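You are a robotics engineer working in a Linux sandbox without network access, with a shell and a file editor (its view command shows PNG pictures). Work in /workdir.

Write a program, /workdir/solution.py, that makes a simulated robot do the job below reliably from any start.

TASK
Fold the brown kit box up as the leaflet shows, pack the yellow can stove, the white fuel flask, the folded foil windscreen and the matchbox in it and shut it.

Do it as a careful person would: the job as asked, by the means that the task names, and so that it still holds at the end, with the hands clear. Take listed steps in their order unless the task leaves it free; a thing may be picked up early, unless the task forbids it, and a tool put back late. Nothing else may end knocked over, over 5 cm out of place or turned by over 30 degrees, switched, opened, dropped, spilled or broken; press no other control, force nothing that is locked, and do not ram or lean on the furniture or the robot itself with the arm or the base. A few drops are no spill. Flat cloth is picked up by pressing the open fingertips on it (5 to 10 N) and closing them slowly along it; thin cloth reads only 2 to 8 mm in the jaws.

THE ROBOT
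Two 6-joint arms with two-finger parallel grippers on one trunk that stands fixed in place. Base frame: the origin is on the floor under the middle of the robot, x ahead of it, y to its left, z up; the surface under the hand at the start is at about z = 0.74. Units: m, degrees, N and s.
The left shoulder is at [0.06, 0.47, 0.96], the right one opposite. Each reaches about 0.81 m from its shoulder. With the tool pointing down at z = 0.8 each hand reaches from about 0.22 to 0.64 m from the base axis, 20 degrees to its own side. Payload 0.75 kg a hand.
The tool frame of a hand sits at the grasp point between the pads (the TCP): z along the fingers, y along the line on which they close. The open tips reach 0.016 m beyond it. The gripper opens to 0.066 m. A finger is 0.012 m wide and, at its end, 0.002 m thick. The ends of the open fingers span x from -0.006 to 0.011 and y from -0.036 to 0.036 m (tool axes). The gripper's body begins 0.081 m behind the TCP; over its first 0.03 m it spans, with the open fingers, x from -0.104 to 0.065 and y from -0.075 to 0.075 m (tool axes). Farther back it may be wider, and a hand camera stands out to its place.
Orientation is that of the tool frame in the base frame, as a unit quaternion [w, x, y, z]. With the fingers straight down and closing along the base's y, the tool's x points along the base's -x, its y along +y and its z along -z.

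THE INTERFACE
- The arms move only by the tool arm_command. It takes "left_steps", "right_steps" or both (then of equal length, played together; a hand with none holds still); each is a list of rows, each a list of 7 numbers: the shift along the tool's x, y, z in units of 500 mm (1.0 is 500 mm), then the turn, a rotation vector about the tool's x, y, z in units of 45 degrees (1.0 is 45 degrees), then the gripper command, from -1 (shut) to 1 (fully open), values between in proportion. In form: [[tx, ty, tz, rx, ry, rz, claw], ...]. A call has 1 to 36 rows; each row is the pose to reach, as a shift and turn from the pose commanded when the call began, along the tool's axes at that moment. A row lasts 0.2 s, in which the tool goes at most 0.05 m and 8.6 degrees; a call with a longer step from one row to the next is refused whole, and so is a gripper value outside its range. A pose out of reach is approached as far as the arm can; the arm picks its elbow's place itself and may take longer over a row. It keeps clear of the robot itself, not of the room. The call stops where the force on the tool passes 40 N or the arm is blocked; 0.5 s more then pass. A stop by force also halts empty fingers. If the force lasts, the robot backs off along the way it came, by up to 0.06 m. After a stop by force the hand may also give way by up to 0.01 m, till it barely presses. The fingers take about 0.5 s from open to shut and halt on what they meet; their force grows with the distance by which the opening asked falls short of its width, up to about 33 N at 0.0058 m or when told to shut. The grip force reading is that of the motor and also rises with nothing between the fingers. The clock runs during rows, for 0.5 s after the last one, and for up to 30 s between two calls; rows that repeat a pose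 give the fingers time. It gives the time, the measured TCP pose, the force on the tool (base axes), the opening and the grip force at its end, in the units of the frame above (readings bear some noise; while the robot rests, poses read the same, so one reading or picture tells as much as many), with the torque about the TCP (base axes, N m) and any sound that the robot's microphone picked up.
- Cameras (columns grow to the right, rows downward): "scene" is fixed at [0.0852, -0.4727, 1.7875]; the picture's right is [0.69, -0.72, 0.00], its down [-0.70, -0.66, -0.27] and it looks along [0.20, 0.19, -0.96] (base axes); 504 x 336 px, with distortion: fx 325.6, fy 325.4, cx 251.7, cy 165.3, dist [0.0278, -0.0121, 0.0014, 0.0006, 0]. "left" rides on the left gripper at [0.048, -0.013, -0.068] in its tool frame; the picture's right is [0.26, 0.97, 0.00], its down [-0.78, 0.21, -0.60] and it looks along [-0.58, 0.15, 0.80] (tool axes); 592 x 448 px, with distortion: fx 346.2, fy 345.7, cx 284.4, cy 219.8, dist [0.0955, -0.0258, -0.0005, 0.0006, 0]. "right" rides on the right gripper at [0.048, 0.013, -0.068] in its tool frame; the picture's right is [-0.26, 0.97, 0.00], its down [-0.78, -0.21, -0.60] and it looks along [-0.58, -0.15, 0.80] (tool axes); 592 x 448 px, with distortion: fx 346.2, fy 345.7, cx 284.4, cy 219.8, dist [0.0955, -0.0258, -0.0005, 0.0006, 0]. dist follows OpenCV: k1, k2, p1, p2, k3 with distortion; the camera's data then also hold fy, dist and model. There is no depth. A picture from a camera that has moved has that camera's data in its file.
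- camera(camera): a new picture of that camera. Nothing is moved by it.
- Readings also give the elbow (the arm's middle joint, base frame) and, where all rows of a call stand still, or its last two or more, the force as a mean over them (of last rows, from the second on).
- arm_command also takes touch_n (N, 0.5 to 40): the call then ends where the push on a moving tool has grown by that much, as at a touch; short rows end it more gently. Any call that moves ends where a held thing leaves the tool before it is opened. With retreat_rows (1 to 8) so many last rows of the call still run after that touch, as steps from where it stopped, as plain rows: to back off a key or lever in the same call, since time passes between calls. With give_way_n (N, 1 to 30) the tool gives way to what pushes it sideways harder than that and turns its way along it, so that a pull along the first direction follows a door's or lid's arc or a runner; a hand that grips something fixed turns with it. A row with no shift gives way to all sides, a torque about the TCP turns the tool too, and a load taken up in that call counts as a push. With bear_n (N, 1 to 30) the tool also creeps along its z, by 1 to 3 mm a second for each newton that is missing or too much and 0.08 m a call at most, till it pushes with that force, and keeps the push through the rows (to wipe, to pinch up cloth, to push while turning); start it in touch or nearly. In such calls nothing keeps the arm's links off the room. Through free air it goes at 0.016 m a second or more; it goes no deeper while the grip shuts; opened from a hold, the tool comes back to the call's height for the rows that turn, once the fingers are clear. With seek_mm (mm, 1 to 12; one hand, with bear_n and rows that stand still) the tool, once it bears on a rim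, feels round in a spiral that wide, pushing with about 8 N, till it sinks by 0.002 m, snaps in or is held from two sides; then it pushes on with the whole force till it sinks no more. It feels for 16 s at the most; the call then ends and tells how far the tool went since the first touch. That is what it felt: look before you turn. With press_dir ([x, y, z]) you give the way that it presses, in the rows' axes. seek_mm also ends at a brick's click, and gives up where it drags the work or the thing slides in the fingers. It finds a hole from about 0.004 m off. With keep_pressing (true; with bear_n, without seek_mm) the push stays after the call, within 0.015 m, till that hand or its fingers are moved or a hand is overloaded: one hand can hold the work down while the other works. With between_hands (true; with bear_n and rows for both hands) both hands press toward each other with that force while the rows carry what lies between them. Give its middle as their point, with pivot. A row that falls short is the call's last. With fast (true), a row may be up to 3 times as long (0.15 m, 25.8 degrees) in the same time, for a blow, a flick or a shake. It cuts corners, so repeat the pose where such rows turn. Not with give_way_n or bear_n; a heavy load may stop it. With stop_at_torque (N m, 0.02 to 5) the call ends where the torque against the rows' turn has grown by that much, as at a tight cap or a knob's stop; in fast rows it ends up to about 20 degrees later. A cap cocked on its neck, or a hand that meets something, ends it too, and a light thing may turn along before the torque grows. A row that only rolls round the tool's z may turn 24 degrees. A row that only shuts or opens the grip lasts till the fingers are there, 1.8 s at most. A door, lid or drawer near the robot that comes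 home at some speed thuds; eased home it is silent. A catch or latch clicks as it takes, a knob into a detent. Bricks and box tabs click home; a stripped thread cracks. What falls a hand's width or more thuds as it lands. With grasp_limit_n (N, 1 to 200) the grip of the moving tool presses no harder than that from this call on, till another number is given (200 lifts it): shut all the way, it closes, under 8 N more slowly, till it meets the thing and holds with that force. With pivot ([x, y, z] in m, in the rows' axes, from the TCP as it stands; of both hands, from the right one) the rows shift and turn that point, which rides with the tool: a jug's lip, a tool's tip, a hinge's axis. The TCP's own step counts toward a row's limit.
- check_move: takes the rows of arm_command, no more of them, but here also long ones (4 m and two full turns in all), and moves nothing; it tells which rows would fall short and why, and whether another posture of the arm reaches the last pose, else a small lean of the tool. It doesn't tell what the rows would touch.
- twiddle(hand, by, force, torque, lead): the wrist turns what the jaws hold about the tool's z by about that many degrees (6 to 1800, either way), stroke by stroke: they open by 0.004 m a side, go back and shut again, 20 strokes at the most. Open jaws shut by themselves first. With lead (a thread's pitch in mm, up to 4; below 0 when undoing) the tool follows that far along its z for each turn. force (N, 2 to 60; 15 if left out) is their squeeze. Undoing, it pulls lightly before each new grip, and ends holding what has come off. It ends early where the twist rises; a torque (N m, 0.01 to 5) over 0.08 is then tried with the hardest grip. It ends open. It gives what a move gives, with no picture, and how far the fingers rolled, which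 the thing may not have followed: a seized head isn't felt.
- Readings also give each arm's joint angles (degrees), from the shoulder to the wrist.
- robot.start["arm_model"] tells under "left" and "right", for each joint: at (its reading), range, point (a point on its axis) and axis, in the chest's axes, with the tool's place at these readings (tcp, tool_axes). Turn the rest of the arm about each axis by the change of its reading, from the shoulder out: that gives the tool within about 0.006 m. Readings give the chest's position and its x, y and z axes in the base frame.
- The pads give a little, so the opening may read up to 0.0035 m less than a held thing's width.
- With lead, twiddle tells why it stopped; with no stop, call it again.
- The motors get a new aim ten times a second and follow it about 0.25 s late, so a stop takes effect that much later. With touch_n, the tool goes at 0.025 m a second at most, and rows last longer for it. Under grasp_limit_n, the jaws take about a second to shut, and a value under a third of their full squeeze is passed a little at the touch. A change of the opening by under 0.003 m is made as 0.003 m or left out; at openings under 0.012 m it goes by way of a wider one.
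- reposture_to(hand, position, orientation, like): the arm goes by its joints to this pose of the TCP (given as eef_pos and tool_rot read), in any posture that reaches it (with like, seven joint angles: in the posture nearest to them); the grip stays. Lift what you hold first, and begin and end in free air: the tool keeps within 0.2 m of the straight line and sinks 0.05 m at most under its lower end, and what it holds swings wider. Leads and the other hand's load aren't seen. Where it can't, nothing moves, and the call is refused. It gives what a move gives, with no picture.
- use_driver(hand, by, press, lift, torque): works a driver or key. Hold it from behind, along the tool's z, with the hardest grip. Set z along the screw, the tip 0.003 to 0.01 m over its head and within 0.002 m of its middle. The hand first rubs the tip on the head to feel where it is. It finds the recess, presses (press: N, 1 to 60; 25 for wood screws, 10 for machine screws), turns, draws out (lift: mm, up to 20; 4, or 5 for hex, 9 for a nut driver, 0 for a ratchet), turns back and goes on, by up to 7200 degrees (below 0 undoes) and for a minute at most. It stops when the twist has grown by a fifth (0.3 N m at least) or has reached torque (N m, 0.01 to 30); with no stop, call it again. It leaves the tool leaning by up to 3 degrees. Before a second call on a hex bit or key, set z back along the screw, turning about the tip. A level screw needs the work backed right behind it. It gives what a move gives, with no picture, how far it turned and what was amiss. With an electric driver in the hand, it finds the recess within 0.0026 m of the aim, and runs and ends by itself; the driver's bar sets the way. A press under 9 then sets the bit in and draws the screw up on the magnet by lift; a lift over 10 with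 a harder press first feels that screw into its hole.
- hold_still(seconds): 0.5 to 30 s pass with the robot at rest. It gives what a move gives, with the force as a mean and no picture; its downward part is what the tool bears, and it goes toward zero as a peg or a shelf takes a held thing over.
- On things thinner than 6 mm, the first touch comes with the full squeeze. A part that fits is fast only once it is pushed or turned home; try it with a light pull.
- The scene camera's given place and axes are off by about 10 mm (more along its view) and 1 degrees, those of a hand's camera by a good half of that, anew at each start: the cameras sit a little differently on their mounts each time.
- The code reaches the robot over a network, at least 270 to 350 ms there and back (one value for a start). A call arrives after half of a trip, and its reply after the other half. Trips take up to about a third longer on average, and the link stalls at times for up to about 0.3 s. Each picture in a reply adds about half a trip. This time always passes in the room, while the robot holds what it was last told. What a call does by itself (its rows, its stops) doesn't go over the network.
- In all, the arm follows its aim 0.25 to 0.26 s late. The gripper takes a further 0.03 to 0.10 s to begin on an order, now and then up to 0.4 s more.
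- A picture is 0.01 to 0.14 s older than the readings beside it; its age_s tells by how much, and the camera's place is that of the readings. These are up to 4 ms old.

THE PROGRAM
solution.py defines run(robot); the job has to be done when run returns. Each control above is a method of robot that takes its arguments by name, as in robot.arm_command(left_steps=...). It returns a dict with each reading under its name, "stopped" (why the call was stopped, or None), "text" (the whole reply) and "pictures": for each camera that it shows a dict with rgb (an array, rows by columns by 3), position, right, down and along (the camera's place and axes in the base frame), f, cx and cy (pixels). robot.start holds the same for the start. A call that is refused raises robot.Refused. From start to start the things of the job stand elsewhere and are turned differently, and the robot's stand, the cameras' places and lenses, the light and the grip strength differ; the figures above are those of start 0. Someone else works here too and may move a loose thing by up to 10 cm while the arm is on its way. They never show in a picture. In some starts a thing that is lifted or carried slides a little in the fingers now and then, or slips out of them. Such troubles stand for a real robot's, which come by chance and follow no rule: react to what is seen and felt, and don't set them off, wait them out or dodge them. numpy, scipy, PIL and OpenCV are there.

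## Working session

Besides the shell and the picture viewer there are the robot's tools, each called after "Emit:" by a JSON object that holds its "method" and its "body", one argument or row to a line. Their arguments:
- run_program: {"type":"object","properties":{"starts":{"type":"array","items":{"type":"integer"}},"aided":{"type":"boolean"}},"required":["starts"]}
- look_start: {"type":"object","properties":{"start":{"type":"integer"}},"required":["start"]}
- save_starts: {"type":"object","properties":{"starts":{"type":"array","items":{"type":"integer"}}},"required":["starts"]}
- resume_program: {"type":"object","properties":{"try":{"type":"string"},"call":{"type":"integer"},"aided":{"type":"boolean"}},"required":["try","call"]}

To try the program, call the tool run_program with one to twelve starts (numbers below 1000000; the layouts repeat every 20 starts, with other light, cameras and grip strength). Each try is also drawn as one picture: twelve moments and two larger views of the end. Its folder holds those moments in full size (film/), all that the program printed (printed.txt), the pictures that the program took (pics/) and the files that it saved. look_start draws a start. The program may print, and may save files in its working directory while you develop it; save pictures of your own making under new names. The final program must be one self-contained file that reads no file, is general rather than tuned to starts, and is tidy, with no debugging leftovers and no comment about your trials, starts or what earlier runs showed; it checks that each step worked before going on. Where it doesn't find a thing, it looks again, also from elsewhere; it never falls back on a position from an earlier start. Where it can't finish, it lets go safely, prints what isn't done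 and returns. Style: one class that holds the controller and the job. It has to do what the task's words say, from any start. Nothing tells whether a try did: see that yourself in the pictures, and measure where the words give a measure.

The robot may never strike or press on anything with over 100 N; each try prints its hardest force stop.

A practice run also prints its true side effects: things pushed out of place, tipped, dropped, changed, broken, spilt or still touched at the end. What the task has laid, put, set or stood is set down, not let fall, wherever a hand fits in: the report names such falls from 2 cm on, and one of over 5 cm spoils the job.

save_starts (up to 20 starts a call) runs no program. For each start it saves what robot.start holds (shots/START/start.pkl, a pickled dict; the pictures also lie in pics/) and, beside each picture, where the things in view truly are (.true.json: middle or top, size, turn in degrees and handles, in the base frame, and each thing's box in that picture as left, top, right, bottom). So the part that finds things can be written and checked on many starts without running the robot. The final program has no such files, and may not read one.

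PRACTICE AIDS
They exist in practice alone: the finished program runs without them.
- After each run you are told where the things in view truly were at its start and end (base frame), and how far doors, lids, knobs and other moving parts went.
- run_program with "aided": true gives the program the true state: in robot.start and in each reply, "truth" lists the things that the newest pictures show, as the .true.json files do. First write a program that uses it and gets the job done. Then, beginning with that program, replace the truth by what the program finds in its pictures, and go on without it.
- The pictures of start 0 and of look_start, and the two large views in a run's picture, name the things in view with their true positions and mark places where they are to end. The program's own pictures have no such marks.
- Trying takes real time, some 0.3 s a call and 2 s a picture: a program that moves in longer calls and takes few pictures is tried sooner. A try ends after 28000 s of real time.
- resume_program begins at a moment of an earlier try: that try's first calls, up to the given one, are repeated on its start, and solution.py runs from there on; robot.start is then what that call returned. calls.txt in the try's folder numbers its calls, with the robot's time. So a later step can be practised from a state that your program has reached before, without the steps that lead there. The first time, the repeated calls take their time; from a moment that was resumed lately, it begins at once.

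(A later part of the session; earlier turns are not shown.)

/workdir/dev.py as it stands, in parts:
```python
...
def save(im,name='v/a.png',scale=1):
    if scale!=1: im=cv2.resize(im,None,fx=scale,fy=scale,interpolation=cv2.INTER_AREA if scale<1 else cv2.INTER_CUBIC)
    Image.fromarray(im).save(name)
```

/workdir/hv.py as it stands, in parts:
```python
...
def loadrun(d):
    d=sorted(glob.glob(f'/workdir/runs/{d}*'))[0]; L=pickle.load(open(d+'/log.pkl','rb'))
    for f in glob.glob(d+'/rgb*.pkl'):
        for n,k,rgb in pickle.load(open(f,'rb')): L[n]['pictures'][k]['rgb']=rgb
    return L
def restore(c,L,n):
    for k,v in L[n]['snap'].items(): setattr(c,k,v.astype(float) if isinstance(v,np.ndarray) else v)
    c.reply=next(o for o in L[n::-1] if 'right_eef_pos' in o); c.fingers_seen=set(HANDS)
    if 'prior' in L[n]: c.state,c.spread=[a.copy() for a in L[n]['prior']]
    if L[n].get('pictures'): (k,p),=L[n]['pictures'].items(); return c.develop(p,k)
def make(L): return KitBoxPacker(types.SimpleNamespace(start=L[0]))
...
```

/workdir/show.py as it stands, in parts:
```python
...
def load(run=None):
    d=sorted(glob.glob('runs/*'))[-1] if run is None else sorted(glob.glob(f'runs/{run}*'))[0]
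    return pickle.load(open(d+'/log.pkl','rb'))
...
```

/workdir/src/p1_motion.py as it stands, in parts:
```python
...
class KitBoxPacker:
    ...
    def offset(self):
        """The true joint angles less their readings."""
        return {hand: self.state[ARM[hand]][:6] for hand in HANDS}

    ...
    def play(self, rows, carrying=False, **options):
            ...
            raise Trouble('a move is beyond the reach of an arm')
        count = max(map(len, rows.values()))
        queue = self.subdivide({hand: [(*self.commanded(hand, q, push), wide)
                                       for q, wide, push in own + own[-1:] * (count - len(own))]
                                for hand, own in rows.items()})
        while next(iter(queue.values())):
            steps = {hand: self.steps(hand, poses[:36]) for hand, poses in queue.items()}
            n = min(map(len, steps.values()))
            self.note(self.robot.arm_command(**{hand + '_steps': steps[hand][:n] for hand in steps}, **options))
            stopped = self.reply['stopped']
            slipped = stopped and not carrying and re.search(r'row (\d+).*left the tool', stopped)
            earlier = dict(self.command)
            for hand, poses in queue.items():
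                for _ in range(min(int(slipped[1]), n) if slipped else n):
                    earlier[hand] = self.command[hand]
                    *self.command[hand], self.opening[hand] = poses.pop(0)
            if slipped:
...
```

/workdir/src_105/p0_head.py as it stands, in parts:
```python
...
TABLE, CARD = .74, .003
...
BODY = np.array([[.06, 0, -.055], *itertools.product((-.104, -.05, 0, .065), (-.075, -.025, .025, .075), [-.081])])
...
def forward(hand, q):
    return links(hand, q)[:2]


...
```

Emit:
{"method": "run_program", "body": {
  "starts": [193,194,195],
  "aided": true
}}

```text
start 193: the program did not end by itself; ended at 3970 s after 2021 calls; force stops 6, the hardest at 92 N; side effects: camp tee was pushed out of place; camp tee is still touched; picture: runs/106_start193/film.png
truly, at the start (base frame, m): brown kit box middle [0.455, -0.21, 0.741], turned -155.0 degrees; yellow can stove middle [0.556, 0.184, 0.772], turned -88.0 degrees; brown kit box inside top [0.456, -0.212, 0.743], turned -155.0 degrees; white fuel flask middle [0.468, 0.141, 0.761], turned -88.0 degrees; folded foil windscreen middle [0.383, 0.138, 0.758], turned -88.0 degrees; matchbox middle [0.56, 0.099, 0.757], turned 2.0 degrees; brown kit box front wall middle [0.403, -0.098, 0.741], turned to -0.0 degrees (shut 90.0, open 0.0); brown kit box wall top middle [0.39, -0.071, 0.741], turned to 0.0 degrees (shut 90.0, open 0.0); brown kit box right front ear middle [0.292, -0.151, 0.741], turned to -0.0 degrees (shut 90.0, open 0.0); brown kit box right side middle [0.343, -0.262, 0.741], turned to 0.0 degrees (shut 90.0, open 0.0); brown kit box inner wall middle [0.378, -0.044, 0.741], turned to 0.0 degrees (shut 90.0, open 0.0); brown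 kit box left front ear middle [0.515, -0.047, 0.742], turned to -0.0 degrees (shut 90.0, open 0.0); kit goods board middle [0.473, 0.141, 0.75], turned -88.0 degrees; brown kit box left side middle [0.567, -0.158, 0.741], turned to 0.0 degrees (shut 90.0, open 0.0); brown kit box back wall middle [0.507, -0.322, 0.742], turned to 0.2 degrees (shut 90.0, open 0.0); brown kit box right back ear middle [0.395, -0.373, 0.741], turned to 0.0 degrees (shut 90.0, open 0.0)
truly, at the end (base frame, m): brown kit box middle [0.399, -0.381, 0.744], turned 179.0 degrees; yellow can stove middle [0.556, 0.184, 0.772], turned -88.0 degrees; brown kit box inside top [0.399, -0.383, 0.746], turned 179.0 degrees; white fuel flask middle [0.468, 0.141, 0.761], turned -88.0 degrees; folded foil windscreen middle [0.383, 0.138, 0.758], turned -88.0 degrees; matchbox middle [0.56, 0.099, 0.757], turned 2.0 degrees; green camp t-shirt middle [0.526, -0.642, 0.759], its own corners (two of the hem, then the upper outer ends) [[0.711, -0.494, 0.751], [0.649, -0.557, 0.741], [0.517, -0.708, 0.741], [0.606, -0.763, 0.744]], the middle of its top edge [0.414, -0.702, 0.747], 33% lying open; brown kit box left lid wing middle [0.508, -0.628, 0.742], turned to 1.5 degrees (shut 90.0, open 0.0); brown kit box lid middle [0.395, -0.623, 0.744], turned to -0.0 degrees (shut 90.0, open 0.0); brown kit box lid flap middle [0.394, -0.716, 0.766], turned to 85.4 degrees (shut 90.0, open 0.0); brown kit box left back ear middle [0.466, -0.48, 0.769], turned to 82.1 degrees (shut 90.0, open 0.0); brown kit box back wall middle [0.397, -0.505, 0.744], turned to -0.0 degrees (shut 90.0, open 0.0); brown kit box right lid wing middle [0.282, -0.624, 0.748], turned to 0.3 degrees (shut 90.0, open 0.0); brown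 kit box right back ear middle [0.331, -0.477, 0.773], turned to 82.7 degrees (shut 90.0, open 0.0); brown kit box left side middle [0.497, -0.383, 0.768], turned to 89.3 degrees (shut 90.0, open 0.0); kit goods board middle [0.473, 0.141, 0.75], turned -88.0 degrees
truly, parts that move: brown kit box front wall turns from 90 (shut) to 0 (open) degrees: -0 at the start, -0.1 to 90.9 on the way, 89.5 at the end; brown kit box wall top turns from 90 (shut) to 0 (open) degrees: 0 at the start, -0.2 to 84.5 on the way, 81.9 at the end; brown kit box right front ear turns from 90 (shut) to 0 (open) degrees: -0 at the start, -29.4 to 141 on the way, 89.6 at the end; brown kit box right side turns from 90 (shut) to 0 (open) degrees: 0 at the start, 0 to 148.6 on the way, 88.8 at the end; brown kit box inner wall turns from 90 (shut) to 0 (open) degrees: 0 at the start, 0 to 155 on the way, 97.3 at the end; brown kit box left front ear turns from 90 (shut) to 0 (open) degrees: -0 at the start, -21.3 to 140.2 on the way, 89.6 at the end; brown kit box left side turns from 90 (shut) to 0 (open) degrees: 0 at the start, 0 to 145.6 on the way, 89.3 at the end; brown kit box back wall turns from 90 (shut) to 0 (open) degrees: 0.2 at the start, -5.9 to 3.1 on the way, -0 at the end
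Could not fold the flap and the wings: the far wing does not stay up
Could not fold the flap and the wings: the far wing does not stay up

start 194: the program ran to its end; ended at 2467 s after 1085 calls; force stops 1, the hardest at 40 N; side effects: none; picture: runs/106_start194/film.png
truly, at the start (base frame, m): brown kit box middle [0.323, -0.178, 0.741], turned -161.0 degrees; yellow can stove middle [0.348, 0.135, 0.772], turned 81.0 degrees; brown kit box inside top [0.323, -0.179, 0.743], turned -161.0 degrees; white fuel flask middle [0.443, 0.159, 0.761], turned 81.0 degrees; folded foil windscreen middle [0.527, 0.146, 0.758], turned 81.0 degrees; matchbox middle [0.361, 0.218, 0.757], turned 171.0 degrees; brown kit box front wall middle [0.282, -0.061, 0.741], turned to -0.0 degrees (shut 90.0, open 0.0); brown kit box wall top middle [0.272, -0.033, 0.741], turned to -0.0 degrees (shut 90.0, open 0.0); brown kit box left side middle [0.439, -0.136, 0.741], turned to 0.0 degrees (shut 90.0, open 0.0); brown kit box left front ear middle [0.398, -0.021, 0.741], turned to -0.0 degrees (shut 90.0, open 0.0); brown kit box inner wall middle [0.262, -0.005, 0.741], turned to -0.0 degrees (shut 90.0, open 0.0); brown kit box right side middle [0.207, -0.219, 0.741], turned to 0.0 degrees (shut 90.0, open 0.0); brown kit box right front ear middle [0.166, -0.103, 0.741], turned to -0.0 degrees (shut 90.0, open 0.0); brown kit box back wall middle [0.364, -0.294, 0.741], turned to -0.0 degrees (shut 90.0, open 0.0); brown kit box left back ear middle [0.48, -0.252, 0.741], turned to 0.0 degrees (shut 90.0, open 0.0); kit goods board middle [0.438, 0.16, 0.75], turned 81.0 degrees
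truly, at the end (base frame, m): brown kit box middle [0.369, -0.297, 0.741], turned 180.0 degrees; brown kit box inside top [0.369, -0.298, 0.743], turned 180.0 degrees; folded foil windscreen middle [0.395, -0.253, 0.752], turned -178.0 degrees; brown kit box back wall middle [0.368, -0.394, 0.768], turned to 87.7 degrees (shut 90.0, open 0.0); brown kit box lid middle [0.369, -0.304, 0.794], turned to 92.6 degrees (shut 90.0, open 0.0); brown kit box right lid wing middle [0.278, -0.3, 0.773], turned to 94.0 degrees (shut 90.0, open 0.0); brown kit box right side middle [0.272, -0.296, 0.768], turned to 89.3 degrees (shut 90.0, open 0.0); kit goods board middle [0.438, 0.16, 0.75], turned 81.0 degrees; brown kit box left lid wing middle [0.459, -0.301, 0.773], turned to 94.1 degrees (shut 90.0, open 0.0); brown kit box left side middle [0.465, -0.297, 0.768], turned to 89.3 degrees (shut 90.0, open 0.0); brown kit box wall top middle [0.369, -0.203, 0.795], turned to 82.1 degrees (shut 90.0, open 0.0); brown kit box lid flap middle [0.369, -0.211, 0.772], turned to 87.2 degrees (shut 90.0, open 0.0); brown kit box front wall middle [0.369, -0.2, 0.768], turned to 89.5 degrees (shut 90.0, open 0.0); green camp t-shirt middle [0.663, -0.577, 0.773], its own corners (two of the hem, then the upper outer ends) [[0.745, -0.563, 0.742], [0.675, -0.593, 0.741], [0.632, -0.478, 0.741], [0.741, -0.632, 0.743]], the middle of its top edge [0.563, -0.616, 0.747], 18% lying open; checked dish towel middle [0.712, 0.222, 0.761], its own corners [[0.712, 0.08, 0.741], [0.664, 0.184, 0.741], [0.761, 0.314, 0.741], [0.789, 0.217, 0.742]], 20% lying open
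truly, parts that move: brown kit box front wall turns from 90 (shut) to 0 (open) degrees: -0 at the start, -0.1 to 90.8 on the way, 89.5 at the end; brown kit box wall top turns from 90 (shut) to 0 (open) degrees: -0 at the start, -0.2 to 85.1 on the way, 82.1 at the end; brown kit box left side turns from 90 (shut) to 0 (open) degrees: 0 at the start, 0 to 145 on the way, 89.3 at the end; brown kit box left front ear turns from 90 (shut) to 0 (open) degrees: -0 at the start, -19.9 to 138.2 on the way, 89.6 at the end; brown kit box inner wall turns from 90 (shut) to 0 (open) degrees: -0 at the start, -0 to 155 on the way, 97.1 at the end; brown kit box right side turns from 90 (shut) to 0 (open) degrees: 0 at the start, 0 to 148.8 on the way, 89.3 at the end; brown kit box right front ear turns from 90 (shut) to 0 (open) degrees: -0 at the start, -30.2 to 133 on the way, 89.6 at the end; brown kit box back wall turns from 90 (shut) to 0 (open) degrees: -0 at the start, -2.7 to 87.7 on the way, 87.7 at the end
The box is folded, packed and shut.

start 195: the program ran to its end; ended at 382 s after 166 calls; force stops 0; side effects: none; picture: runs/106_start195/film.png
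truly, at the start (base frame, m): brown kit box middle [0.414, -0.28, 0.741], turned 166.0 degrees; yellow can stove middle [0.344, 0.195, 0.772], turned 24.0 degrees; brown kit box inside top [0.413, -0.281, 0.743], turned 166.0 degrees; white fuel flask middle [0.417, 0.129, 0.761], turned 24.0 degrees; folded foil windscreen middle [0.452, 0.052, 0.758], turned 24.0 degrees; matchbox middle [0.421, 0.23, 0.757], turned 114.0 degrees; brown kit box right front ear middle [0.324, -0.131, 0.741], turned to -0.0 degrees (shut 90.0, open 0.0); brown kit box wall top middle [0.451, -0.131, 0.741], turned to -0.0 degrees (shut 90.0, open 0.0); brown kit box inner wall middle [0.458, -0.102, 0.741], turned to -0.0 degrees (shut 90.0, open 0.0); brown kit box front wall middle [0.443, -0.16, 0.741], turned to -0.0 degrees (shut 90.0, open 0.0); brown kit box right side middle [0.294, -0.25, 0.741], turned to 0.0 degrees (shut 90.0, open 0.0); kit goods board middle [0.415, 0.134, 0.75], turned 24.0 degrees; brown kit box left front ear middle [0.563, -0.19, 0.741], turned to -0.0 degrees (shut 90.0, open 0.0); brown kit box left side middle [0.533, -0.309, 0.741], turned to 0.0 degrees (shut 90.0, open 0.0); brown kit box back wall middle [0.384, -0.399, 0.741], turned to -0.0 degrees (shut 90.0, open 0.0); brown kit box left back ear middle [0.504, -0.428, 0.741], turned to 0.0 degrees (shut 90.0, open 0.0)
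truly, at the end (base frame, m): brown kit box middle [0.391, -0.242, 0.742], turned 101.0 degrees; yellow can stove middle [0.344, 0.195, 0.772], turned 24.0 degrees; brown kit box inside top [0.389, -0.242, 0.743], turned 101.0 degrees; white fuel flask middle [0.417, 0.129, 0.761], turned 24.0 degrees; folded foil windscreen middle [0.452, 0.052, 0.758], turned 24.0 degrees; matchbox middle [0.421, 0.23, 0.757], turned 114.0 degrees; brown kit box left back ear middle [0.294, -0.385, 0.749], turned to 1.2 degrees (shut 90.0, open 0.0); brown kit box left side middle [0.414, -0.362, 0.748], turned to 14.7 degrees (shut 90.0, open 0.0); kit goods board middle [0.415, 0.134, 0.75], turned 24.0 degrees; brown kit box left lid wing middle [0.172, -0.4, 0.742], turned to 1.0 degrees (shut 90.0, open 0.0); brown kit box left front ear middle [0.535, -0.338, 0.748], turned to -0.0 degrees (shut 90.0, open 0.0); brown kit box back wall middle [0.27, -0.266, 0.742], turned to 0.0 degrees (shut 90.0, open 0.0); brown kit box lid middle [0.154, -0.288, 0.742], turned to -0.1 degrees (shut 90.0, open 0.0); brown kit box front wall middle [0.512, -0.218, 0.742], turned to 0.1 degrees (shut 90.0, open 0.0); brown kit box wall top middle [0.541, -0.212, 0.742], turned to 1.1 degrees (shut 90.0, open 0.0); green camp t-shirt middle [0.661, -0.66, 0.775], its own corners (two of the hem, then the upper outer ends) [[0.742, -0.664, 0.742], [0.666, -0.683, 0.741], [0.645, -0.561, 0.741], [0.722, -0.733, 0.743]], the middle of its top edge [0.57, -0.607, 0.742], 17% lying open
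truly, parts that move: brown kit box right front ear turns from 90 (shut) to 0 (open) degrees: -0 at the start, -0 to 0.7 on the way, 0.7 at the end; brown kit box wall top turns from 90 (shut) to 0 (open) degrees: -0 at the start, -0 to 1.1 on the way, 1.1 at the end; brown kit box inner wall turns from 90 (shut) to 0 (open) degrees: -0 at the start, -0 to 1.2 on the way, 1.2 at the end; brown kit box front wall turns from 90 (shut) to 0 (open) degrees: -0 at the start, -0.2 to 0.1 on the way, 0.1 at the end; brown kit box right side turns from 90 (shut) to 0 (open) degrees: 0 at the start, 0 to 0 on the way, -0 at the end; brown kit box left front ear turns from 90 (shut) to 0 (open) degrees: -0 at the start, -0 to -0 on the way, -0 at the end; brown kit box left side turns from 90 (shut) to 0 (open) degrees: 0 at the start, 0 to 35.1 on the way, 14.7 at the end; brown kit box back wall turns from 90 (shut) to 0 (open) degrees: -0 at the start, -3.6 to -0 on the way, 0 at the end
Could not fold the sides up: the box is not to be seen
Could not fold the sides up: the box is not to be seen
Could not fold the sides up: the box is not to be seen
Not done: fold the sides up, fold the ears in, roll the front wall over, fold the flap and the wings, pack the goods, shut the lid
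```

```bash
cd /workdir; cut -c1-330 runs/106_start195/out.txt | head -90
```

```text
#0 STEP calibrate e[0 0 0] F[-1 0 -0] w65.9/0 b[414 -280]-14   
V#7 r .91 p-4,-20,-2 e9.8,-11.2,-1.4 
V#9 r .81 .81 .80 p0,0,0 e-0.0,1.2,0.2 
V#11 r .85 .85 .85 p0,0,0 e1.9,-0.3,0.7 
V#13 r .90 p0,0,0 e0.2,1.2,-0.2 
V#15 r .84 .84 .84 p0,0,0 e-0.5,-0.6,0.2 
V#18 r .83 .83 .83 p0,0,0 e-0.2,-0.1,-0.2 
V#20 r .93 p0,0,0 e0.5,0.1,-0.1 
V#22 r .85 .84 .83 p0,0,0 e0.3,0.6,-0.3 
V#24 r .83 .85 .85 p0,0,0 e0.6,-0.7,-0.2 
V#27 l .92 p0,0,-0 e-6.6,13.2,2.1 
V#29 l .83 .82 .83 p0,0,0 e-0.2,0.6,0.1 
V#31 l .91 p0,0,0 e0.0,0.0,-0.0 
V#33 l .92 p0,0,0 e0.1,-0.1,-0.0 
#34 STEP fold_sides e[-0 2 -0] F[3 0 -1] w65.9/0 b[414 -280]-14   
V#36 r .93 p0,0,0 e-0.6,1.9,-0.0 
#45 slid e[5 12 -1] F[-7 8 13] w0.0/26 b[444 -389]-8   
V#48 r .91 p-11,7,1 e1.8,1.6,-0.1 
#65  to 0 tilt -0 w 59 e[1 -0 0] F[11 2 19] w57.6/10 b[441 -390]-8 SL=2  
#66  to 15 tilt 13 w 58 e[-5 1 -1] F[6 1 25] w50.0/0 b[441 -390]-8   
V#71 r .91 p10,4,-1 e1.4,1.2,-0.1 SL:-0/0
#87  to 0 tilt -1 w 58 e[1 -0 0] F[10 2 21] w58.3/10 b[434 -392]-7   
#88  to 10 tilt 9 w 58 e[-2 -0 0] F[12 3 21] w58.0/8 b[434 -392]-7 SL=12  
#89  to 30 tilt 27 w 58 e[-8 1 -2] F[2 2 27] w49.7/0 b[434 -392]-7 SL=4  
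V#94 r .90 p11,5,-1 e1.7,0.7,-0.2 SL:3/4
#111  to 0 tilt -0 w 58 e[1 -1 0] F[10 2 21] w59.0/7 b[425 -396]-6 SL=6  
#112  to 15 tilt 13 w 58 e[-3 -0 0] F[11 2 24] w58.0/9 b[425 -396]-6 SL=21  
#113  to 30 tilt 27 w 58 e[-5 1 -0] F[2 1 30] w56.9/8 b[425 -396]-6 SL=35  
#114  to 45 tilt 40 w 57 e[-6 1 -3] F[-4 -1 23] w47.9/0 b[424 -397]-6 SL=15  
V#119 r .33 .34 .59! p30,-153,73 e29.7,-152.6,72.8 SL:14/15 VAGUE far side
V#121 r .36 .31 .45! p30,-153,73 e29.7,-152.6,72.8 SL:14/15 VAGUE far side
V#123 r .40 .40 .44! p30,-153,73 e29.7,-152.6,72.8 SL:14/15 VAGUE far side
V#125 r .38 .35 .44! p30,-153,73 e29.7,-152.6,72.8 SL:14/15 VAGUE far side
V#127 r .33 .34 .45! p30,-153,73 e29.7,-152.6,72.8 SL:14/15 VAGUE far side
V#130 r .35 .34 .58! p-51,126,74 e-50.9,125.9,74.2 SL:14/15 VAGUE far side
#130 TROUBLE the box is not to be seen e[0 -1 -2] F[-5 -9 -6] w65.9/0 b[391 -242]-79   
#136 STEP fold_sides e[-1 -2 0] F[8 1 1] w65.9/0 b[391 -242]-79   
V#138 r .35 .35 .58! p-51,126,74 e-50.9,125.9,74.2 SL:14 VAGUE far side
V#140 r .43 .43 .60! p-51,126,74 e-50.9,125.9,74.2 SL:14/15 VAGUE far side
V#142 r .34 .33 .59! p-51,126,74 e-50.9,125.9,74.2 SL:14 VAGUE far side
V#145 r .30 .33 .41! p149,10,56 e149.1,9.9,56.2 SL:14/15 VAGUE far side
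#145 TROUBLE the box is not to be seen e[-0 -1 -2] F[10 8 4] w65.9/0 b[391 -242]-79   
#151 STEP fold_sides e[-1 -0 -1] F[8 1 0] w65.9/0 b[391 -242]-79   
V#153 r .43 .43 .53! p149,10,56 e149.1,9.9,56.2 SL:14/15 VAGUE far side
V#155 r .37 .36 .47! p149,10,56 e149.1,9.9,56.2 SL:14/15 VAGUE far side
V#158 r .43 .45 .60! p-55,202,76 e-54.9,201.9,76.2 SL:14 VAGUE far side
#158 TROUBLE the box is not to be seen e[-3 2 -7] F[7 12 3] w65.9/0 b[391 -242]-79   
#166 DONE e[-1 -2 -3] F[4 1 -1] w65.9/0 b[391 -242]-79 SL=15  
```

```bash
cd /workdir && ls -la runs/106_start193 | head -30; grep -n "STEP\|TROUBLE" runs/106_start193/out.txt | cut -c1-200; wc runs/106_start193/out.txt
```

```text
total 1520
drwxr-xr-x   4 agent agent    4096 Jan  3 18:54 .
drwxr-xr-x 138 agent agent    4096 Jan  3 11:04 ..
-rw-r--r--   1 agent agent   49883 Jan  1  1970 calls.txt
drwxr-xr-x   2 agent agent    4096 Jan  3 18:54 film
-rw-r--r--   1 agent agent 1322893 Jan  1  1970 film.png
-rw-r--r--   1 agent agent   31852 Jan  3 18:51 out.txt
drwxr-xr-x   2 agent agent   20480 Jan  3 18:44 pics
-rw-r--r--   1 agent agent     138 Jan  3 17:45 printed.txt
-rw-r--r--   1 agent agent  100847 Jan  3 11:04 solution.py
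1:#0 STEP calibrate e[0 0 0] F[-0 -1 0] w66.0/0 b[455 -210]25   
14:#32 STEP fold_sides e[0 -3 -2] F[4 -0 0] w66.0/0 b[455 -210]25   
93:#311 STEP fold_ears e[-0 -1 -3] F[7 2 -0] w65.8/0 b[460 -396]-9   
110:#361 STEP fold_front e[0 0 -3] F[1 -1 -4] w66.0/0 b[451 -401]-9   
196:#623 STEP fold_lid_edges e[0 -1 -5] F[-1 0 -5] w0.0/12 b[380 -276]-5   
357:#1312 TROUBLE the far wing does not stay up e[-1 -0 -0] F[0 -0 -5] w36.7/0 b[393 -374]-2   
358:#1320 STEP fold_lid_edges e[0 0 0] F[2 -0 3] w65.7/0 b[393 -374]-2  F~94 z1 
453:#1798 TROUBLE the far wing does not stay up e[1 -1 3] F[2 -1 -4] w38.0/0 b[392 -368]-5   
454:#1806 STEP fold_lid_edges e[0 0 0] F[1 -0 3] w66.0/0 b[392 -368]-5  F~93 z1 
  493  6071 31852 runs/106_start193/out.txt
```

View /workdir/runs/106_start193/film.png

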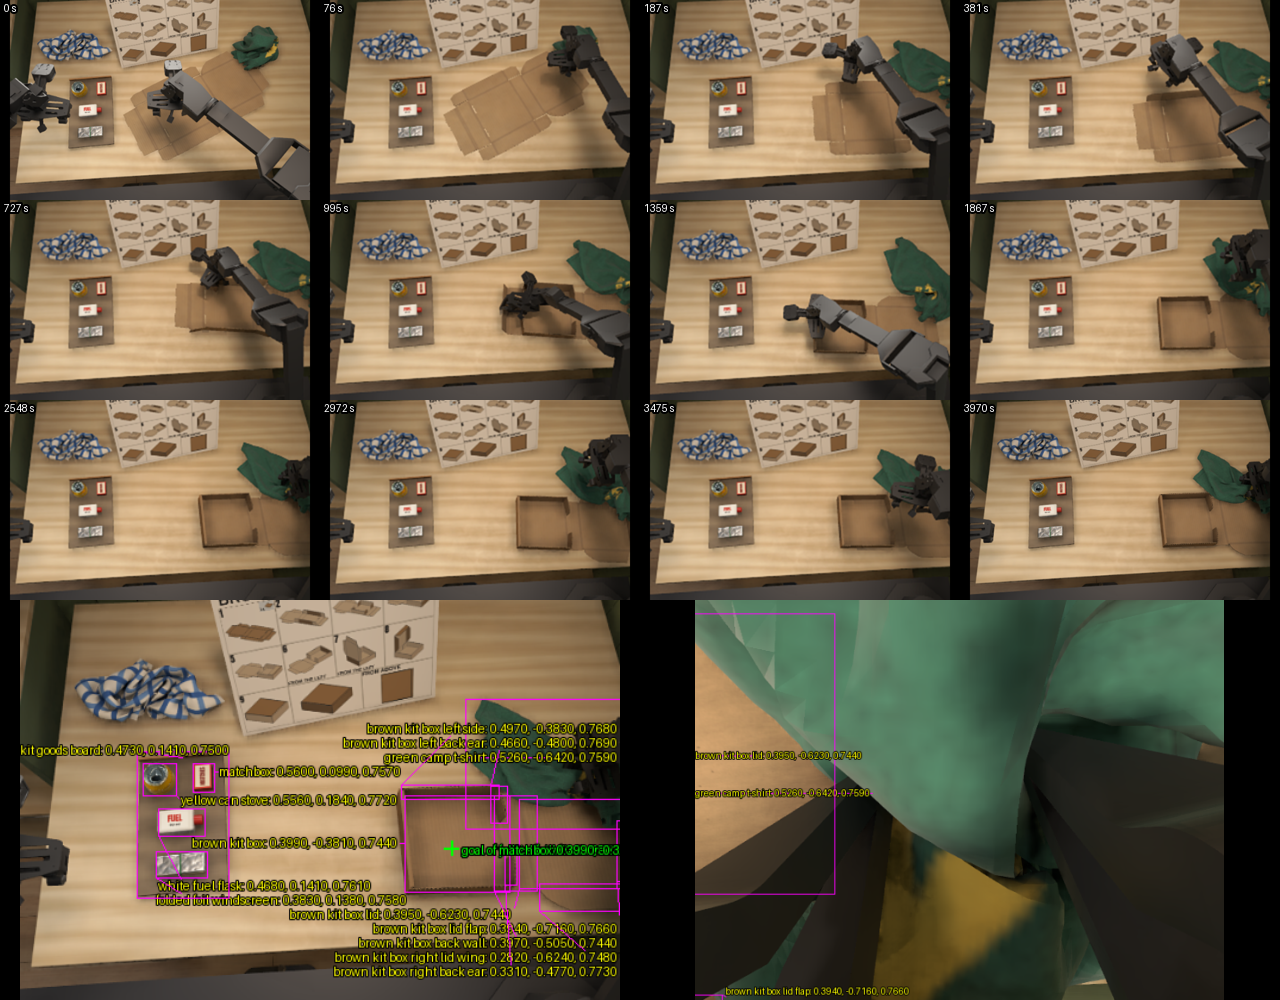

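```bash
cd /workdir; cut -c1-250 runs/106_start193/out.txt | sed -n 1,36p; sed -n 1,90p runs/106_start193/calls.txt | tr '\n' ';' | sed 's/arm_command/a/g'; ls runs/106_start193/pics | grep png | head -30 | tr '\n' ' '; python3 - <<'E'
import json,glob
for s in range(20):
    T={}
    for f in glob.glob(f'shots/{s}/pics/*.true.json'):
        d=json.load(open(f)); d=d if isinstance(d,list) else d.get('things',d)
        for t in d: T[t['name']]=t
    b=T['brown kit box']
    print(s,[round(x,3) for x in b['centre'][:2]],round(b['yaw']%360-180),*[(n[:12],[round(x,3) for x in t['centre']],[round(x,3) for x in t.get('size',[])]) for n,t in T.items() if 'shirt' in n])
E
```

```text
#0 STEP calibrate e[0 0 0] F[-0 -1 0] w66.0/0 b[455 -210]25   
V#7 r .90 p15,6,-1 e-1.6,13.5,-0.6 
V#9 r .91 p0,0,0 e-1.2,-1.8,-0.6 
V#11 r .88 p0,0,0 e-0.5,0.1,-0.9 
V#13 r .89 p0,0,0 e1.9,-8.8,2.2 
V#15 r .85 .85 .85 p0,0,0 e1.2,-0.8,-0.1 
V#18 r .87 .87 p0,0,0 e0.2,-1.2,-0.2 
V#20 r .74 .75 .74! p0,0,0 e0.0,0.0,0.0 
V#22 r .75 .75 .75! p0,0,0 e0.0,0.0,0.0 
V#25 l .90 p0,0,0 e-3.5,4.9,0.8 
V#27 l .89 p0,0,0 e1.6,-2.0,-0.5 
V#29 l .90 p0,0,0 e-0.4,0.6,0.1 
V#31 l .86 .85 .86 p0,0,0 e0.2,-0.0,-0.1 
#32 STEP fold_sides e[0 -3 -2] F[4 -0 0] w66.0/0 b[455 -210]25   
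V#34 r .89 p0,0,0 e0.7,1.3,0.0 
#39 slid e[0 0 0] F[-8 -0 -0] w0.0/0 b[456 -211]25    ol passed its limit at 68 N (the readings are from after the stop); the com
V#43 r .33 .39 .88 p56,20,-15 e0.4,1.2,0.3 
#49 slid e[6 8 1] F[4 2 9] w0.0/21 b[425 -433]-9 fl=2  
V#52 r .45 .55 .86 p-48,51,20 e1.3,3.3,0.1 
#58 slid e[-2 -11 0] F[4 -8 12] w0.0/19 b[431 -384]-2   
V#61 r .83 .83 .83 p14,-6,-5 e1.6,2.3,-0.1 
#78  to 0 tilt -0 w 59 e[0 -0 0] F[5 1 21] w58.0/8 b[427 -387]-2 SL=2  
#79  to 15 tilt 13 w 58 e[-4 -0 -0] F[7 1 24] w57.4/8 b[427 -387]-2 SL=16  
#80  to 30 tilt 27 w 58 e[-10 0 -2] F[-3 1 27] w49.9/0 b[428 -387]-2   
V#85 r .86 .87 .87 p10,4,-1 e2.2,1.6,-0.1 SL:1/1
#101  to 0 tilt -0 w 58 e[0 -1 0] F[11 2 19] w57.7/8 b[422 -389]-1 SL=3  
#102  to 15 tilt 13 w 58 e[-3 -0 -0] F[10 2 23] w57.0/9 b[422 -389]-1 SL=17  
#103  to 30 tilt 27 w 58 e[-8 -0 -2] F[-2 3 28] w52.0/0 b[422 -389]-1 SL=8  
V#108 r .88 p8,5,-1 e1.3,2.2,-0.4 SL:7/8
#124  to 0 tilt -0 w 58 e[1 -0 0] F[8 2 18] w57.5/8 b[416 -391]0 SL=11  
#125  to 15 tilt 13 w 58 e[-3 -0 -0] F[8 2 22] w56.6/8 b[416 -391]0 SL=26  
#126  to 30 tilt 27 w 58 e[-7 -0 -1] F[-2 2 26] w55.1/8 b[416 -391]0 SL=40  
#127  to 45 tilt 40 w 57 e[-8 -1 -4] F[-6 -4 27] w49.7/5 b[416 -391]0 SL=48  
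#130  released e[-2 -0 -7] F[-0 1 -6] w64.9/0 b[414 -393]1 SL=24  
V#133 r .89 p-3,3,-1 e1.0,2.4,-0.4 SL:23/24
#142  to 43 tilt 15 w 62 e[-7 -2 -1] F[-0 -1 20] w60.8/8 b[412 -392]1 SL=45  
1 1.7 s a;2 2.8 s reposture_to;3 5.2 s a;4 6.2 s reposture_to;5 6.5 s camera;6 9.5 s a;7 9.8 s camera;8 12.0 s a;9 12.3 s camera;10 15.8 s a;11 16.1 s camera;12 19.2 s a;13 19.6 s camera;14 22.0 s a;15 22.3 s camera;16 29.1 s a;17 30.3 s a;18 30.6 s camera;19 34.0 s a;20 34.3 s camera;21 38.6 s a;22 38.9 s camera;23 43.5 s a;24 46.0 s a;25 46.3 s camera;26 48.9 s a;27 49.2 s camera;28 53.3 s a;29 53.6 s camera;30 56.5 s a;31 56.8 s camera;32 61.2 s a;33 64.0 s a;34 64.3 s camera;35 67.7 s a;36 69.6 s a;37 71.0 s a;38 72.4 s a;39 73.7 s a;40 75.8 s a;41 79.4 s a;42 80.5 s reposture_to;43 80.8 s camera;44 86.0 s a;45 87.9 s a;46 89.4 s a;47 90.8 s a;48 97.0 s a;49 98.5 s a;50 100.9 s a;51 105.1 s a;52 105.4 s camera;53 112.3 s a;54 114.1 s a;55 115.5 s a;56 116.9 s a;57 118.9 s a;58 120.3 s a;59 122.8 s a;60 127.6 s a;61 127.9 s camera;62 135.0 s a;63 136.5 s a;64 138.3 s a;65 140.1 s a;66 141.8 s a;67 143.0 s a;68 144.8 s a;69 146.0 s a;70 147.2 s a;71 148.4 s a;72 149.7 s a;73 150.9 s a;74 152.2 s a;75 153.4 s a;76 154.8 s a;77 161.2 s a;78 163.1 s a;79 166.2 s a;80 169.0 s a;81 171.0 s a;82 172.1 s a;83 177.3 s a;84 178.8 s a;85 179.1 s camera;86 186.8 s a;87 188.2 s a;88 190.0 s a;89 191.8 s a;90 193.4 s a;000_left.png 000_right.png 000_scene.png 006_scene.png 008_right.png 011_right.png 013_right.png 016_right.png 018_right.png 022_right.png 024_right.png 027_right.png 031_left.png 034_left.png 036_left.png 039_left.png 043_right.png 054_right.png 066_right.png 078_right.png 1004_right.png 1006_right.png 1013_right.png 1015_right.png 1037_right.png 1039_right.png 1047_right.png 1049_right.png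 1073_right.png 1075_right.png 0 [0.336, -0.356] -14
1 [0.358, -0.316] -16
2 [0.389, -0.325] -10
3 [0.414, -0.344] 14
4 [0.421, -0.424] -1
5 [0.48, -0.262] 29
6 [0.315, -0.181] 6
7 [0.358, -0.228] 15
8 [0.401, -0.428] 1
9 [0.448, -0.284] -1
10 [0.434, -0.306] -3
11 [0.322, -0.282] -21
12 [0.474, -0.259] -23
13 [0.455, -0.21] 25
14 [0.323, -0.178] 19
15 [0.414, -0.28] -14
16 [0.39, -0.326] -32
17 [0.409, -0.329] 1
18 [0.455, -0.363] 2
19 [0.327, -0.15] -18
```

```bash
cd /workdir && cat t24.py; python3 t24.py 106_start195 'range(108,120)' | cut -c1-260; sed -n 110,121p runs/106_start195/calls.txt
```

```text
from hv import *
L=loadrun(sys.argv[1]); c=make(L); h=sys.argv[3] if len(sys.argv)>3 else 'right'
for n in eval(sys.argv[2]):
    o=L[n]
    if o['call']=='camera': continue
    restore(c,L,n); t=[t for t in o.get('truth',[]) if t['name']=='brown kit box']
    print(n,o['call'][:4],((c.aim(h)[0]-[0,0,TABLE])*1e3).round(),((c.pose(h)[0]-c.aim(h)[0])*1e3).round(),np.round(o[h+'_contact_force']),'push',-c.push[h][2].round(),'w%.1f'%(o[h+'_width']*1e3),t and t[0]['centre'][:2],(o['stopped'] or '')[:90])
108 arm_ [ 557. -339.   16.] [ 0. -1.  1.] [ 9.  1. 19.] push 21.0 w59.8 [0.425, -0.397] 
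109 arm_ [ 557. -339.   16.] [ 0. -1.  1.] [ 6.  1. 23.] push 23.0 w59.4 [0.425, -0.397] 
110 arm_ [ 557. -339.   16.] [ 1. -0.  1.] [ 6.  2. 22.] push 23.0 w59.0 [0.425, -0.396] 
111 arm_ [ 556. -339.   17.] [ 1. -1.  0.] [10.  2. 21.] push 23.0 w59.0 [0.425, -0.396] 
112 arm_ [ 555. -338.   24.] [-3. -0.  0.] [11.  2. 24.] push 24.0 w58.0 [0.425, -0.396] 
113 arm_ [ 552. -338.   29.] [-5.  1. -0.] [ 2.  1. 30.] push 24.0 w56.9 [0.425, -0.396] 
114 arm_ [ 548. -338.   33.] [-6.  1. -3.] [-4. -1. 23.] push 20.0 w47.9 [0.424, -0.397] 
115 arm_ [ 542. -337.   90.] [-4. -3. -8.] [ 4. -0. -8.] push -0.0 w49.7 [0.42, -0.401] 
116 arm_ [ 542. -337.  105.] [-1. -2. -6.] [ 0. -1. -6.] push -0.0 w49.7 [0.423, -0.4] 
117 arm_ [ 549. -279.  205.] [ 10. -24. -20.] [-13.  -4.  -2.] push -0.0 w65.9 [0.391, -0.242] 
118 arm_ [ 549. -279.  205.] [ 1. -1. -2.] [-14.  -4.  -2.] push -0.0 w65.9 [0.391, -0.242] 
110 232.7 s arm_command
111 234.6 s arm_command
112 238.1 s arm_command
113 241.0 s arm_command
114 244.3 s arm_command
115 246.4 s arm_command
116 247.5 s arm_command
117 254.4 s arm_command
118 255.9 s arm_command
119 256.2 s camera
120 261.4 s arm_command
121 261.7 s camera
```

View /workdir/runs/106_start195/film.png

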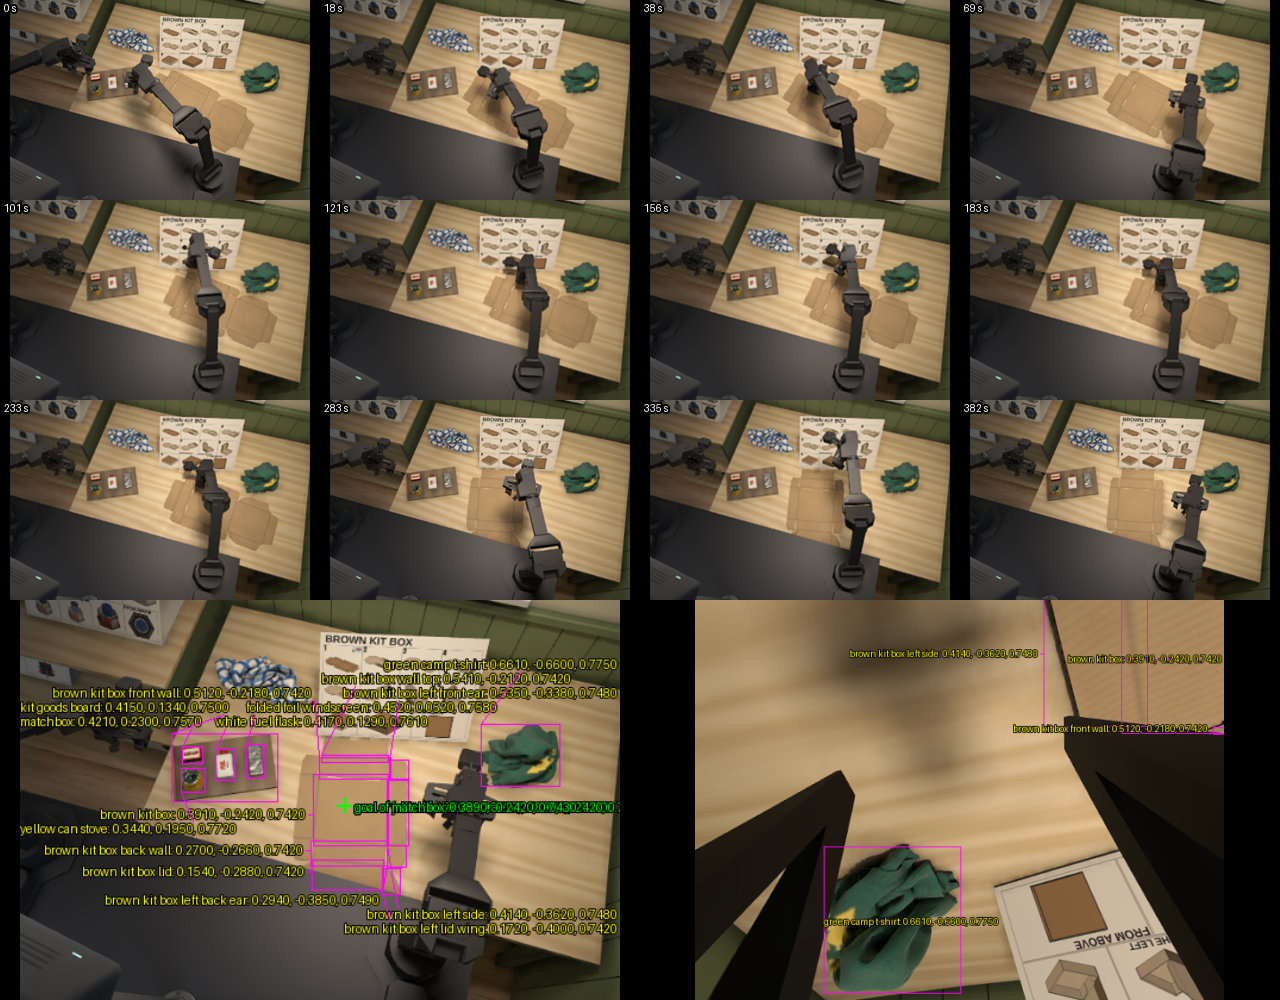

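```bash
cd /workdir && cat hv.py | head -60; cat > t40.py <<'E'
from hv import *
L=loadrun('106_start195'); c=make(L); h='right'
restore(c,L,116); q0=c.target[h]+c.offset[h]; restore(c,L,118); q1=c.target[h]+c.offset[h]
print(q0.round(),q1.round())
for s in np.linspace(0,1,11):
    p,a=forward(h,q0+(q1-q0)*s); print(round(s,1),(p-[0,0,TABLE]).round(3),((p+BODY@a.T)[:,2].min()-TABLE).round(3))
E
python3 t40.py; ls runs/106_start193/pics | grep png | sort -n | sed -n 16,26p | tr '\n' ' '; python3 - <<'E'
from PIL import Image
ims=[Image.open(f'/workdir/runs/106_start193/pics/{n}.png').resize((592,448)) for n in ('006_scene','054_right','066_right','078_right')]
o=Image.new('RGB',(1184,896))
for i,m in enumerate(ims): o.paste(m,(i%2*592,i//2*448))
o.save('/workdir/v/a.png')
E
cat lay.py; cat dev.py | head -40
```

```text
import glob,pickle,time,sys,types,warnings
warnings.filterwarnings('ignore')
exec(''.join(open(f).read() for f in sorted(glob.glob('/workdir/src/p[0-8]*.py'))))
from dev import grid,save
def loadrun(d):
    d=sorted(glob.glob(f'/workdir/runs/{d}*'))[0]; L=pickle.load(open(d+'/log.pkl','rb'))
    for f in glob.glob(d+'/rgb*.pkl'):
        for n,k,rgb in pickle.load(open(f,'rb')): L[n]['pictures'][k]['rgb']=rgb
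    return L
def restore(c,L,n):
    for k,v in L[n]['snap'].items(): setattr(c,k,v.astype(float) if isinstance(v,np.ndarray) else v)
    c.reply=next(o for o in L[n::-1] if 'right_eef_pos' in o); c.fingers_seen=set(HANDS)
    if 'prior' in L[n]: c.state,c.spread=[a.copy() for a in L[n]['prior']]
    if L[n].get('pictures'): (k,p),=L[n]['pictures'].items(); return c.develop(p,k)
def make(L): return KitBoxPacker(types.SimpleNamespace(start=L[0]))
def pics(c,L,names=('left','right','scene')):
    c.th={}
    for o in L:
        for t in o.get('truth') or []: c.th[t['name']]=t
        if 'right_eef_pos' in o: c.reply=o
        if o['n']:
            for k,p in (o.get('pictures') or {}).items():
                if k in names: yield o,k,p
def draw(c,pic,label='',edges=None,state=None,sup=None):
    edges=edges or c.edges; state=c.trial if state is None else state; sup=c.support if sup is None else sup
    im=(255*(pic['rgb']/255.)**.75).astype(np.uint8); im[pic['free']<.5]//=2; im=im.copy()
    for (u,v),s,k in zip(edges[0](state),sup,edges[2]):
        if s==s: cv2.circle(im,(int(u*16+.5),int(v*16+.5)),14,((0,255,0),(0,255,255),(0,90,255))[k] if s>.5 else (255,0,0),-1,cv2.LINE_AA,4)
    im=im[::-1,::-1].copy(); cv2.putText(im,label,(5,22),0,.7,(255,255,0),2); return im
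def boxerr(c):
    t=c.th['brown kit box']; return np.r_[(c.state[PLACE][:2]-t['centre'][:2])*1e3,(c.state[PLACE][2]-t['yaw'])%360-180]
np.set_printoptions(precision=1,suppress=True,linewidth=200)
[ 22.  23. 113. -68.  19.  -1.] [ 21.  36.  58.   0.  86. 111.]
0.0 [ 0.5 -0.3  0.1] 0.118
0.1 [ 0.6 -0.3  0.1] 0.122
0.2 [ 0.6 -0.4  0.1] 0.129
0.3 [ 0.6 -0.4  0.1] 0.141
0.4 [ 0.6 -0.4  0.1] 0.157
0.5 [ 0.6 -0.4  0.2] 0.172
0.6 [ 0.6 -0.3  0.2] 0.184
0.7 [ 0.6 -0.3  0.2] 0.199
0.8 [ 0.6 -0.3  0.2] 0.218
0.9 [ 0.6 -0.3  0.2] 0.238
1.0 [ 0.5 -0.3  0.2] 0.26
039_left.png 043_right.png 054_right.png 066_right.png 078_right.png 107_right.png 134_right.png 163_right.png 182_right.png 205_right.png 226_right.png from dev import *
import glob
ims=[]
def truth(i):
    T={}
    for f in glob.glob(f'shots/{i}/pics/*.true.json'):
        d=json.load(open(f)); d=d if isinstance(d,list) else d.get('things',d)
        for t in d: T[t['name']]=t
    return T
if __name__=='__main__':
  names=set()
  for i in range(20):
    s=pickle.load(open(f'shots/{i}/start.pkl','rb')); T=truth(i); names|=set(T)
    im=ortho(s['pictures']['scene'],(0,0),0,xr=(0,.9),yr=(-1,.45),res=.003,z=.74).copy()
    px=lambda x,y:(int((.45-y)/.003),int((.9-x)/.003))
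    from t_track import E
    b=T['brown kit box']; B=Rz(b['yaw']-180)[:2,:2]
    for a,c,k in E:
        if k=='o': cv2.line(im,px(*(B@a+b['centre'][:2])),px(*(B@c+b['centre'][:2])),(255,0,0),1)
    cv2.circle(im,px(.06,-.47),int(.585/.003),(0,255,255),1); cv2.circle(im,px(.06,.47),int(.75/.003),(0,255,0),1)
    cv2.putText(im,str(i),(5,25),0,.9,(0,255,0),2); ims.append(im)
  save(grid(ims,4)); print([n for n in names if not n.startswith('brown')])
import numpy as np, cv2, pickle, json
from PIL import Image
from scipy.spatial.transform import Rotation as Rot
def Rz(a): return Rot.from_euler('z',a,degrees=True).as_matrix()
def proj(pic,P,R=None,p=None):
    if R is None: R=np.array([pic['right'],pic['down'],pic['along']]).T; p=np.array(pic['position'])
    c=(P-p)@R; x=c[...,0]/c[...,2]; y=c[...,1]/c[...,2]
    k1,k2,p1,p2,k3=pic['dist']; r2=x*x+y*y; d=1+k1*r2+k2*r2*r2
    u=pic['f']*(x*d+2*p1*x*y+p2*(r2+2*x*x))+pic['cx']; v=pic['fy']*(y*d+p1*(r2+2*y*y)+2*p2*x*y)+pic['cy']
    bad=(c[...,2]<.01)|(r2>1.6)
    return np.stack([np.where(bad,-1e4,u),np.where(bad,-1e4,v)],-1)
def ortho(pic,c,yaw,xr=(-.2,.2),yr=(-.42,.26),res=.0005,z=.743,R=None,p=None):
    ys=np.arange(yr[1],yr[0],-res); xs=np.arange(xr[1],xr[0],-res)
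    Y,X=np.meshgrid(ys,xs); P=np.stack([X,Y,0*X],-1)@Rz(yaw).T+[c[0],c[1],z]
    uv=proj(pic,P,R,p).astype(np.float32)
    return cv2.remap(pic['rgb'],uv[...,0],uv[...,1],cv2.INTER_CUBIC)
def grid(ims,n):
    h=max(i.shape[0] for i in ims); w=max(i.shape[1] for i in ims)
    out=np.zeros((h*((len(ims)+n-1)//n),w*n,3),np.uint8)
    for k,i in enumerate(ims): out[k//n*h:k//n*h+i.shape[0],k%n*w:k%n*w+i.shape[1]]=i[...,:3]
    return out
def save(im,name='v/a.png',scale=1):
    if scale!=1: im=cv2.resize(im,None,fx=scale,fy=scale,interpolation=cv2.INTER_AREA if scale<1 else cv2.INTER_CUBIC)
    Image.fromarray(im).save(name)
```

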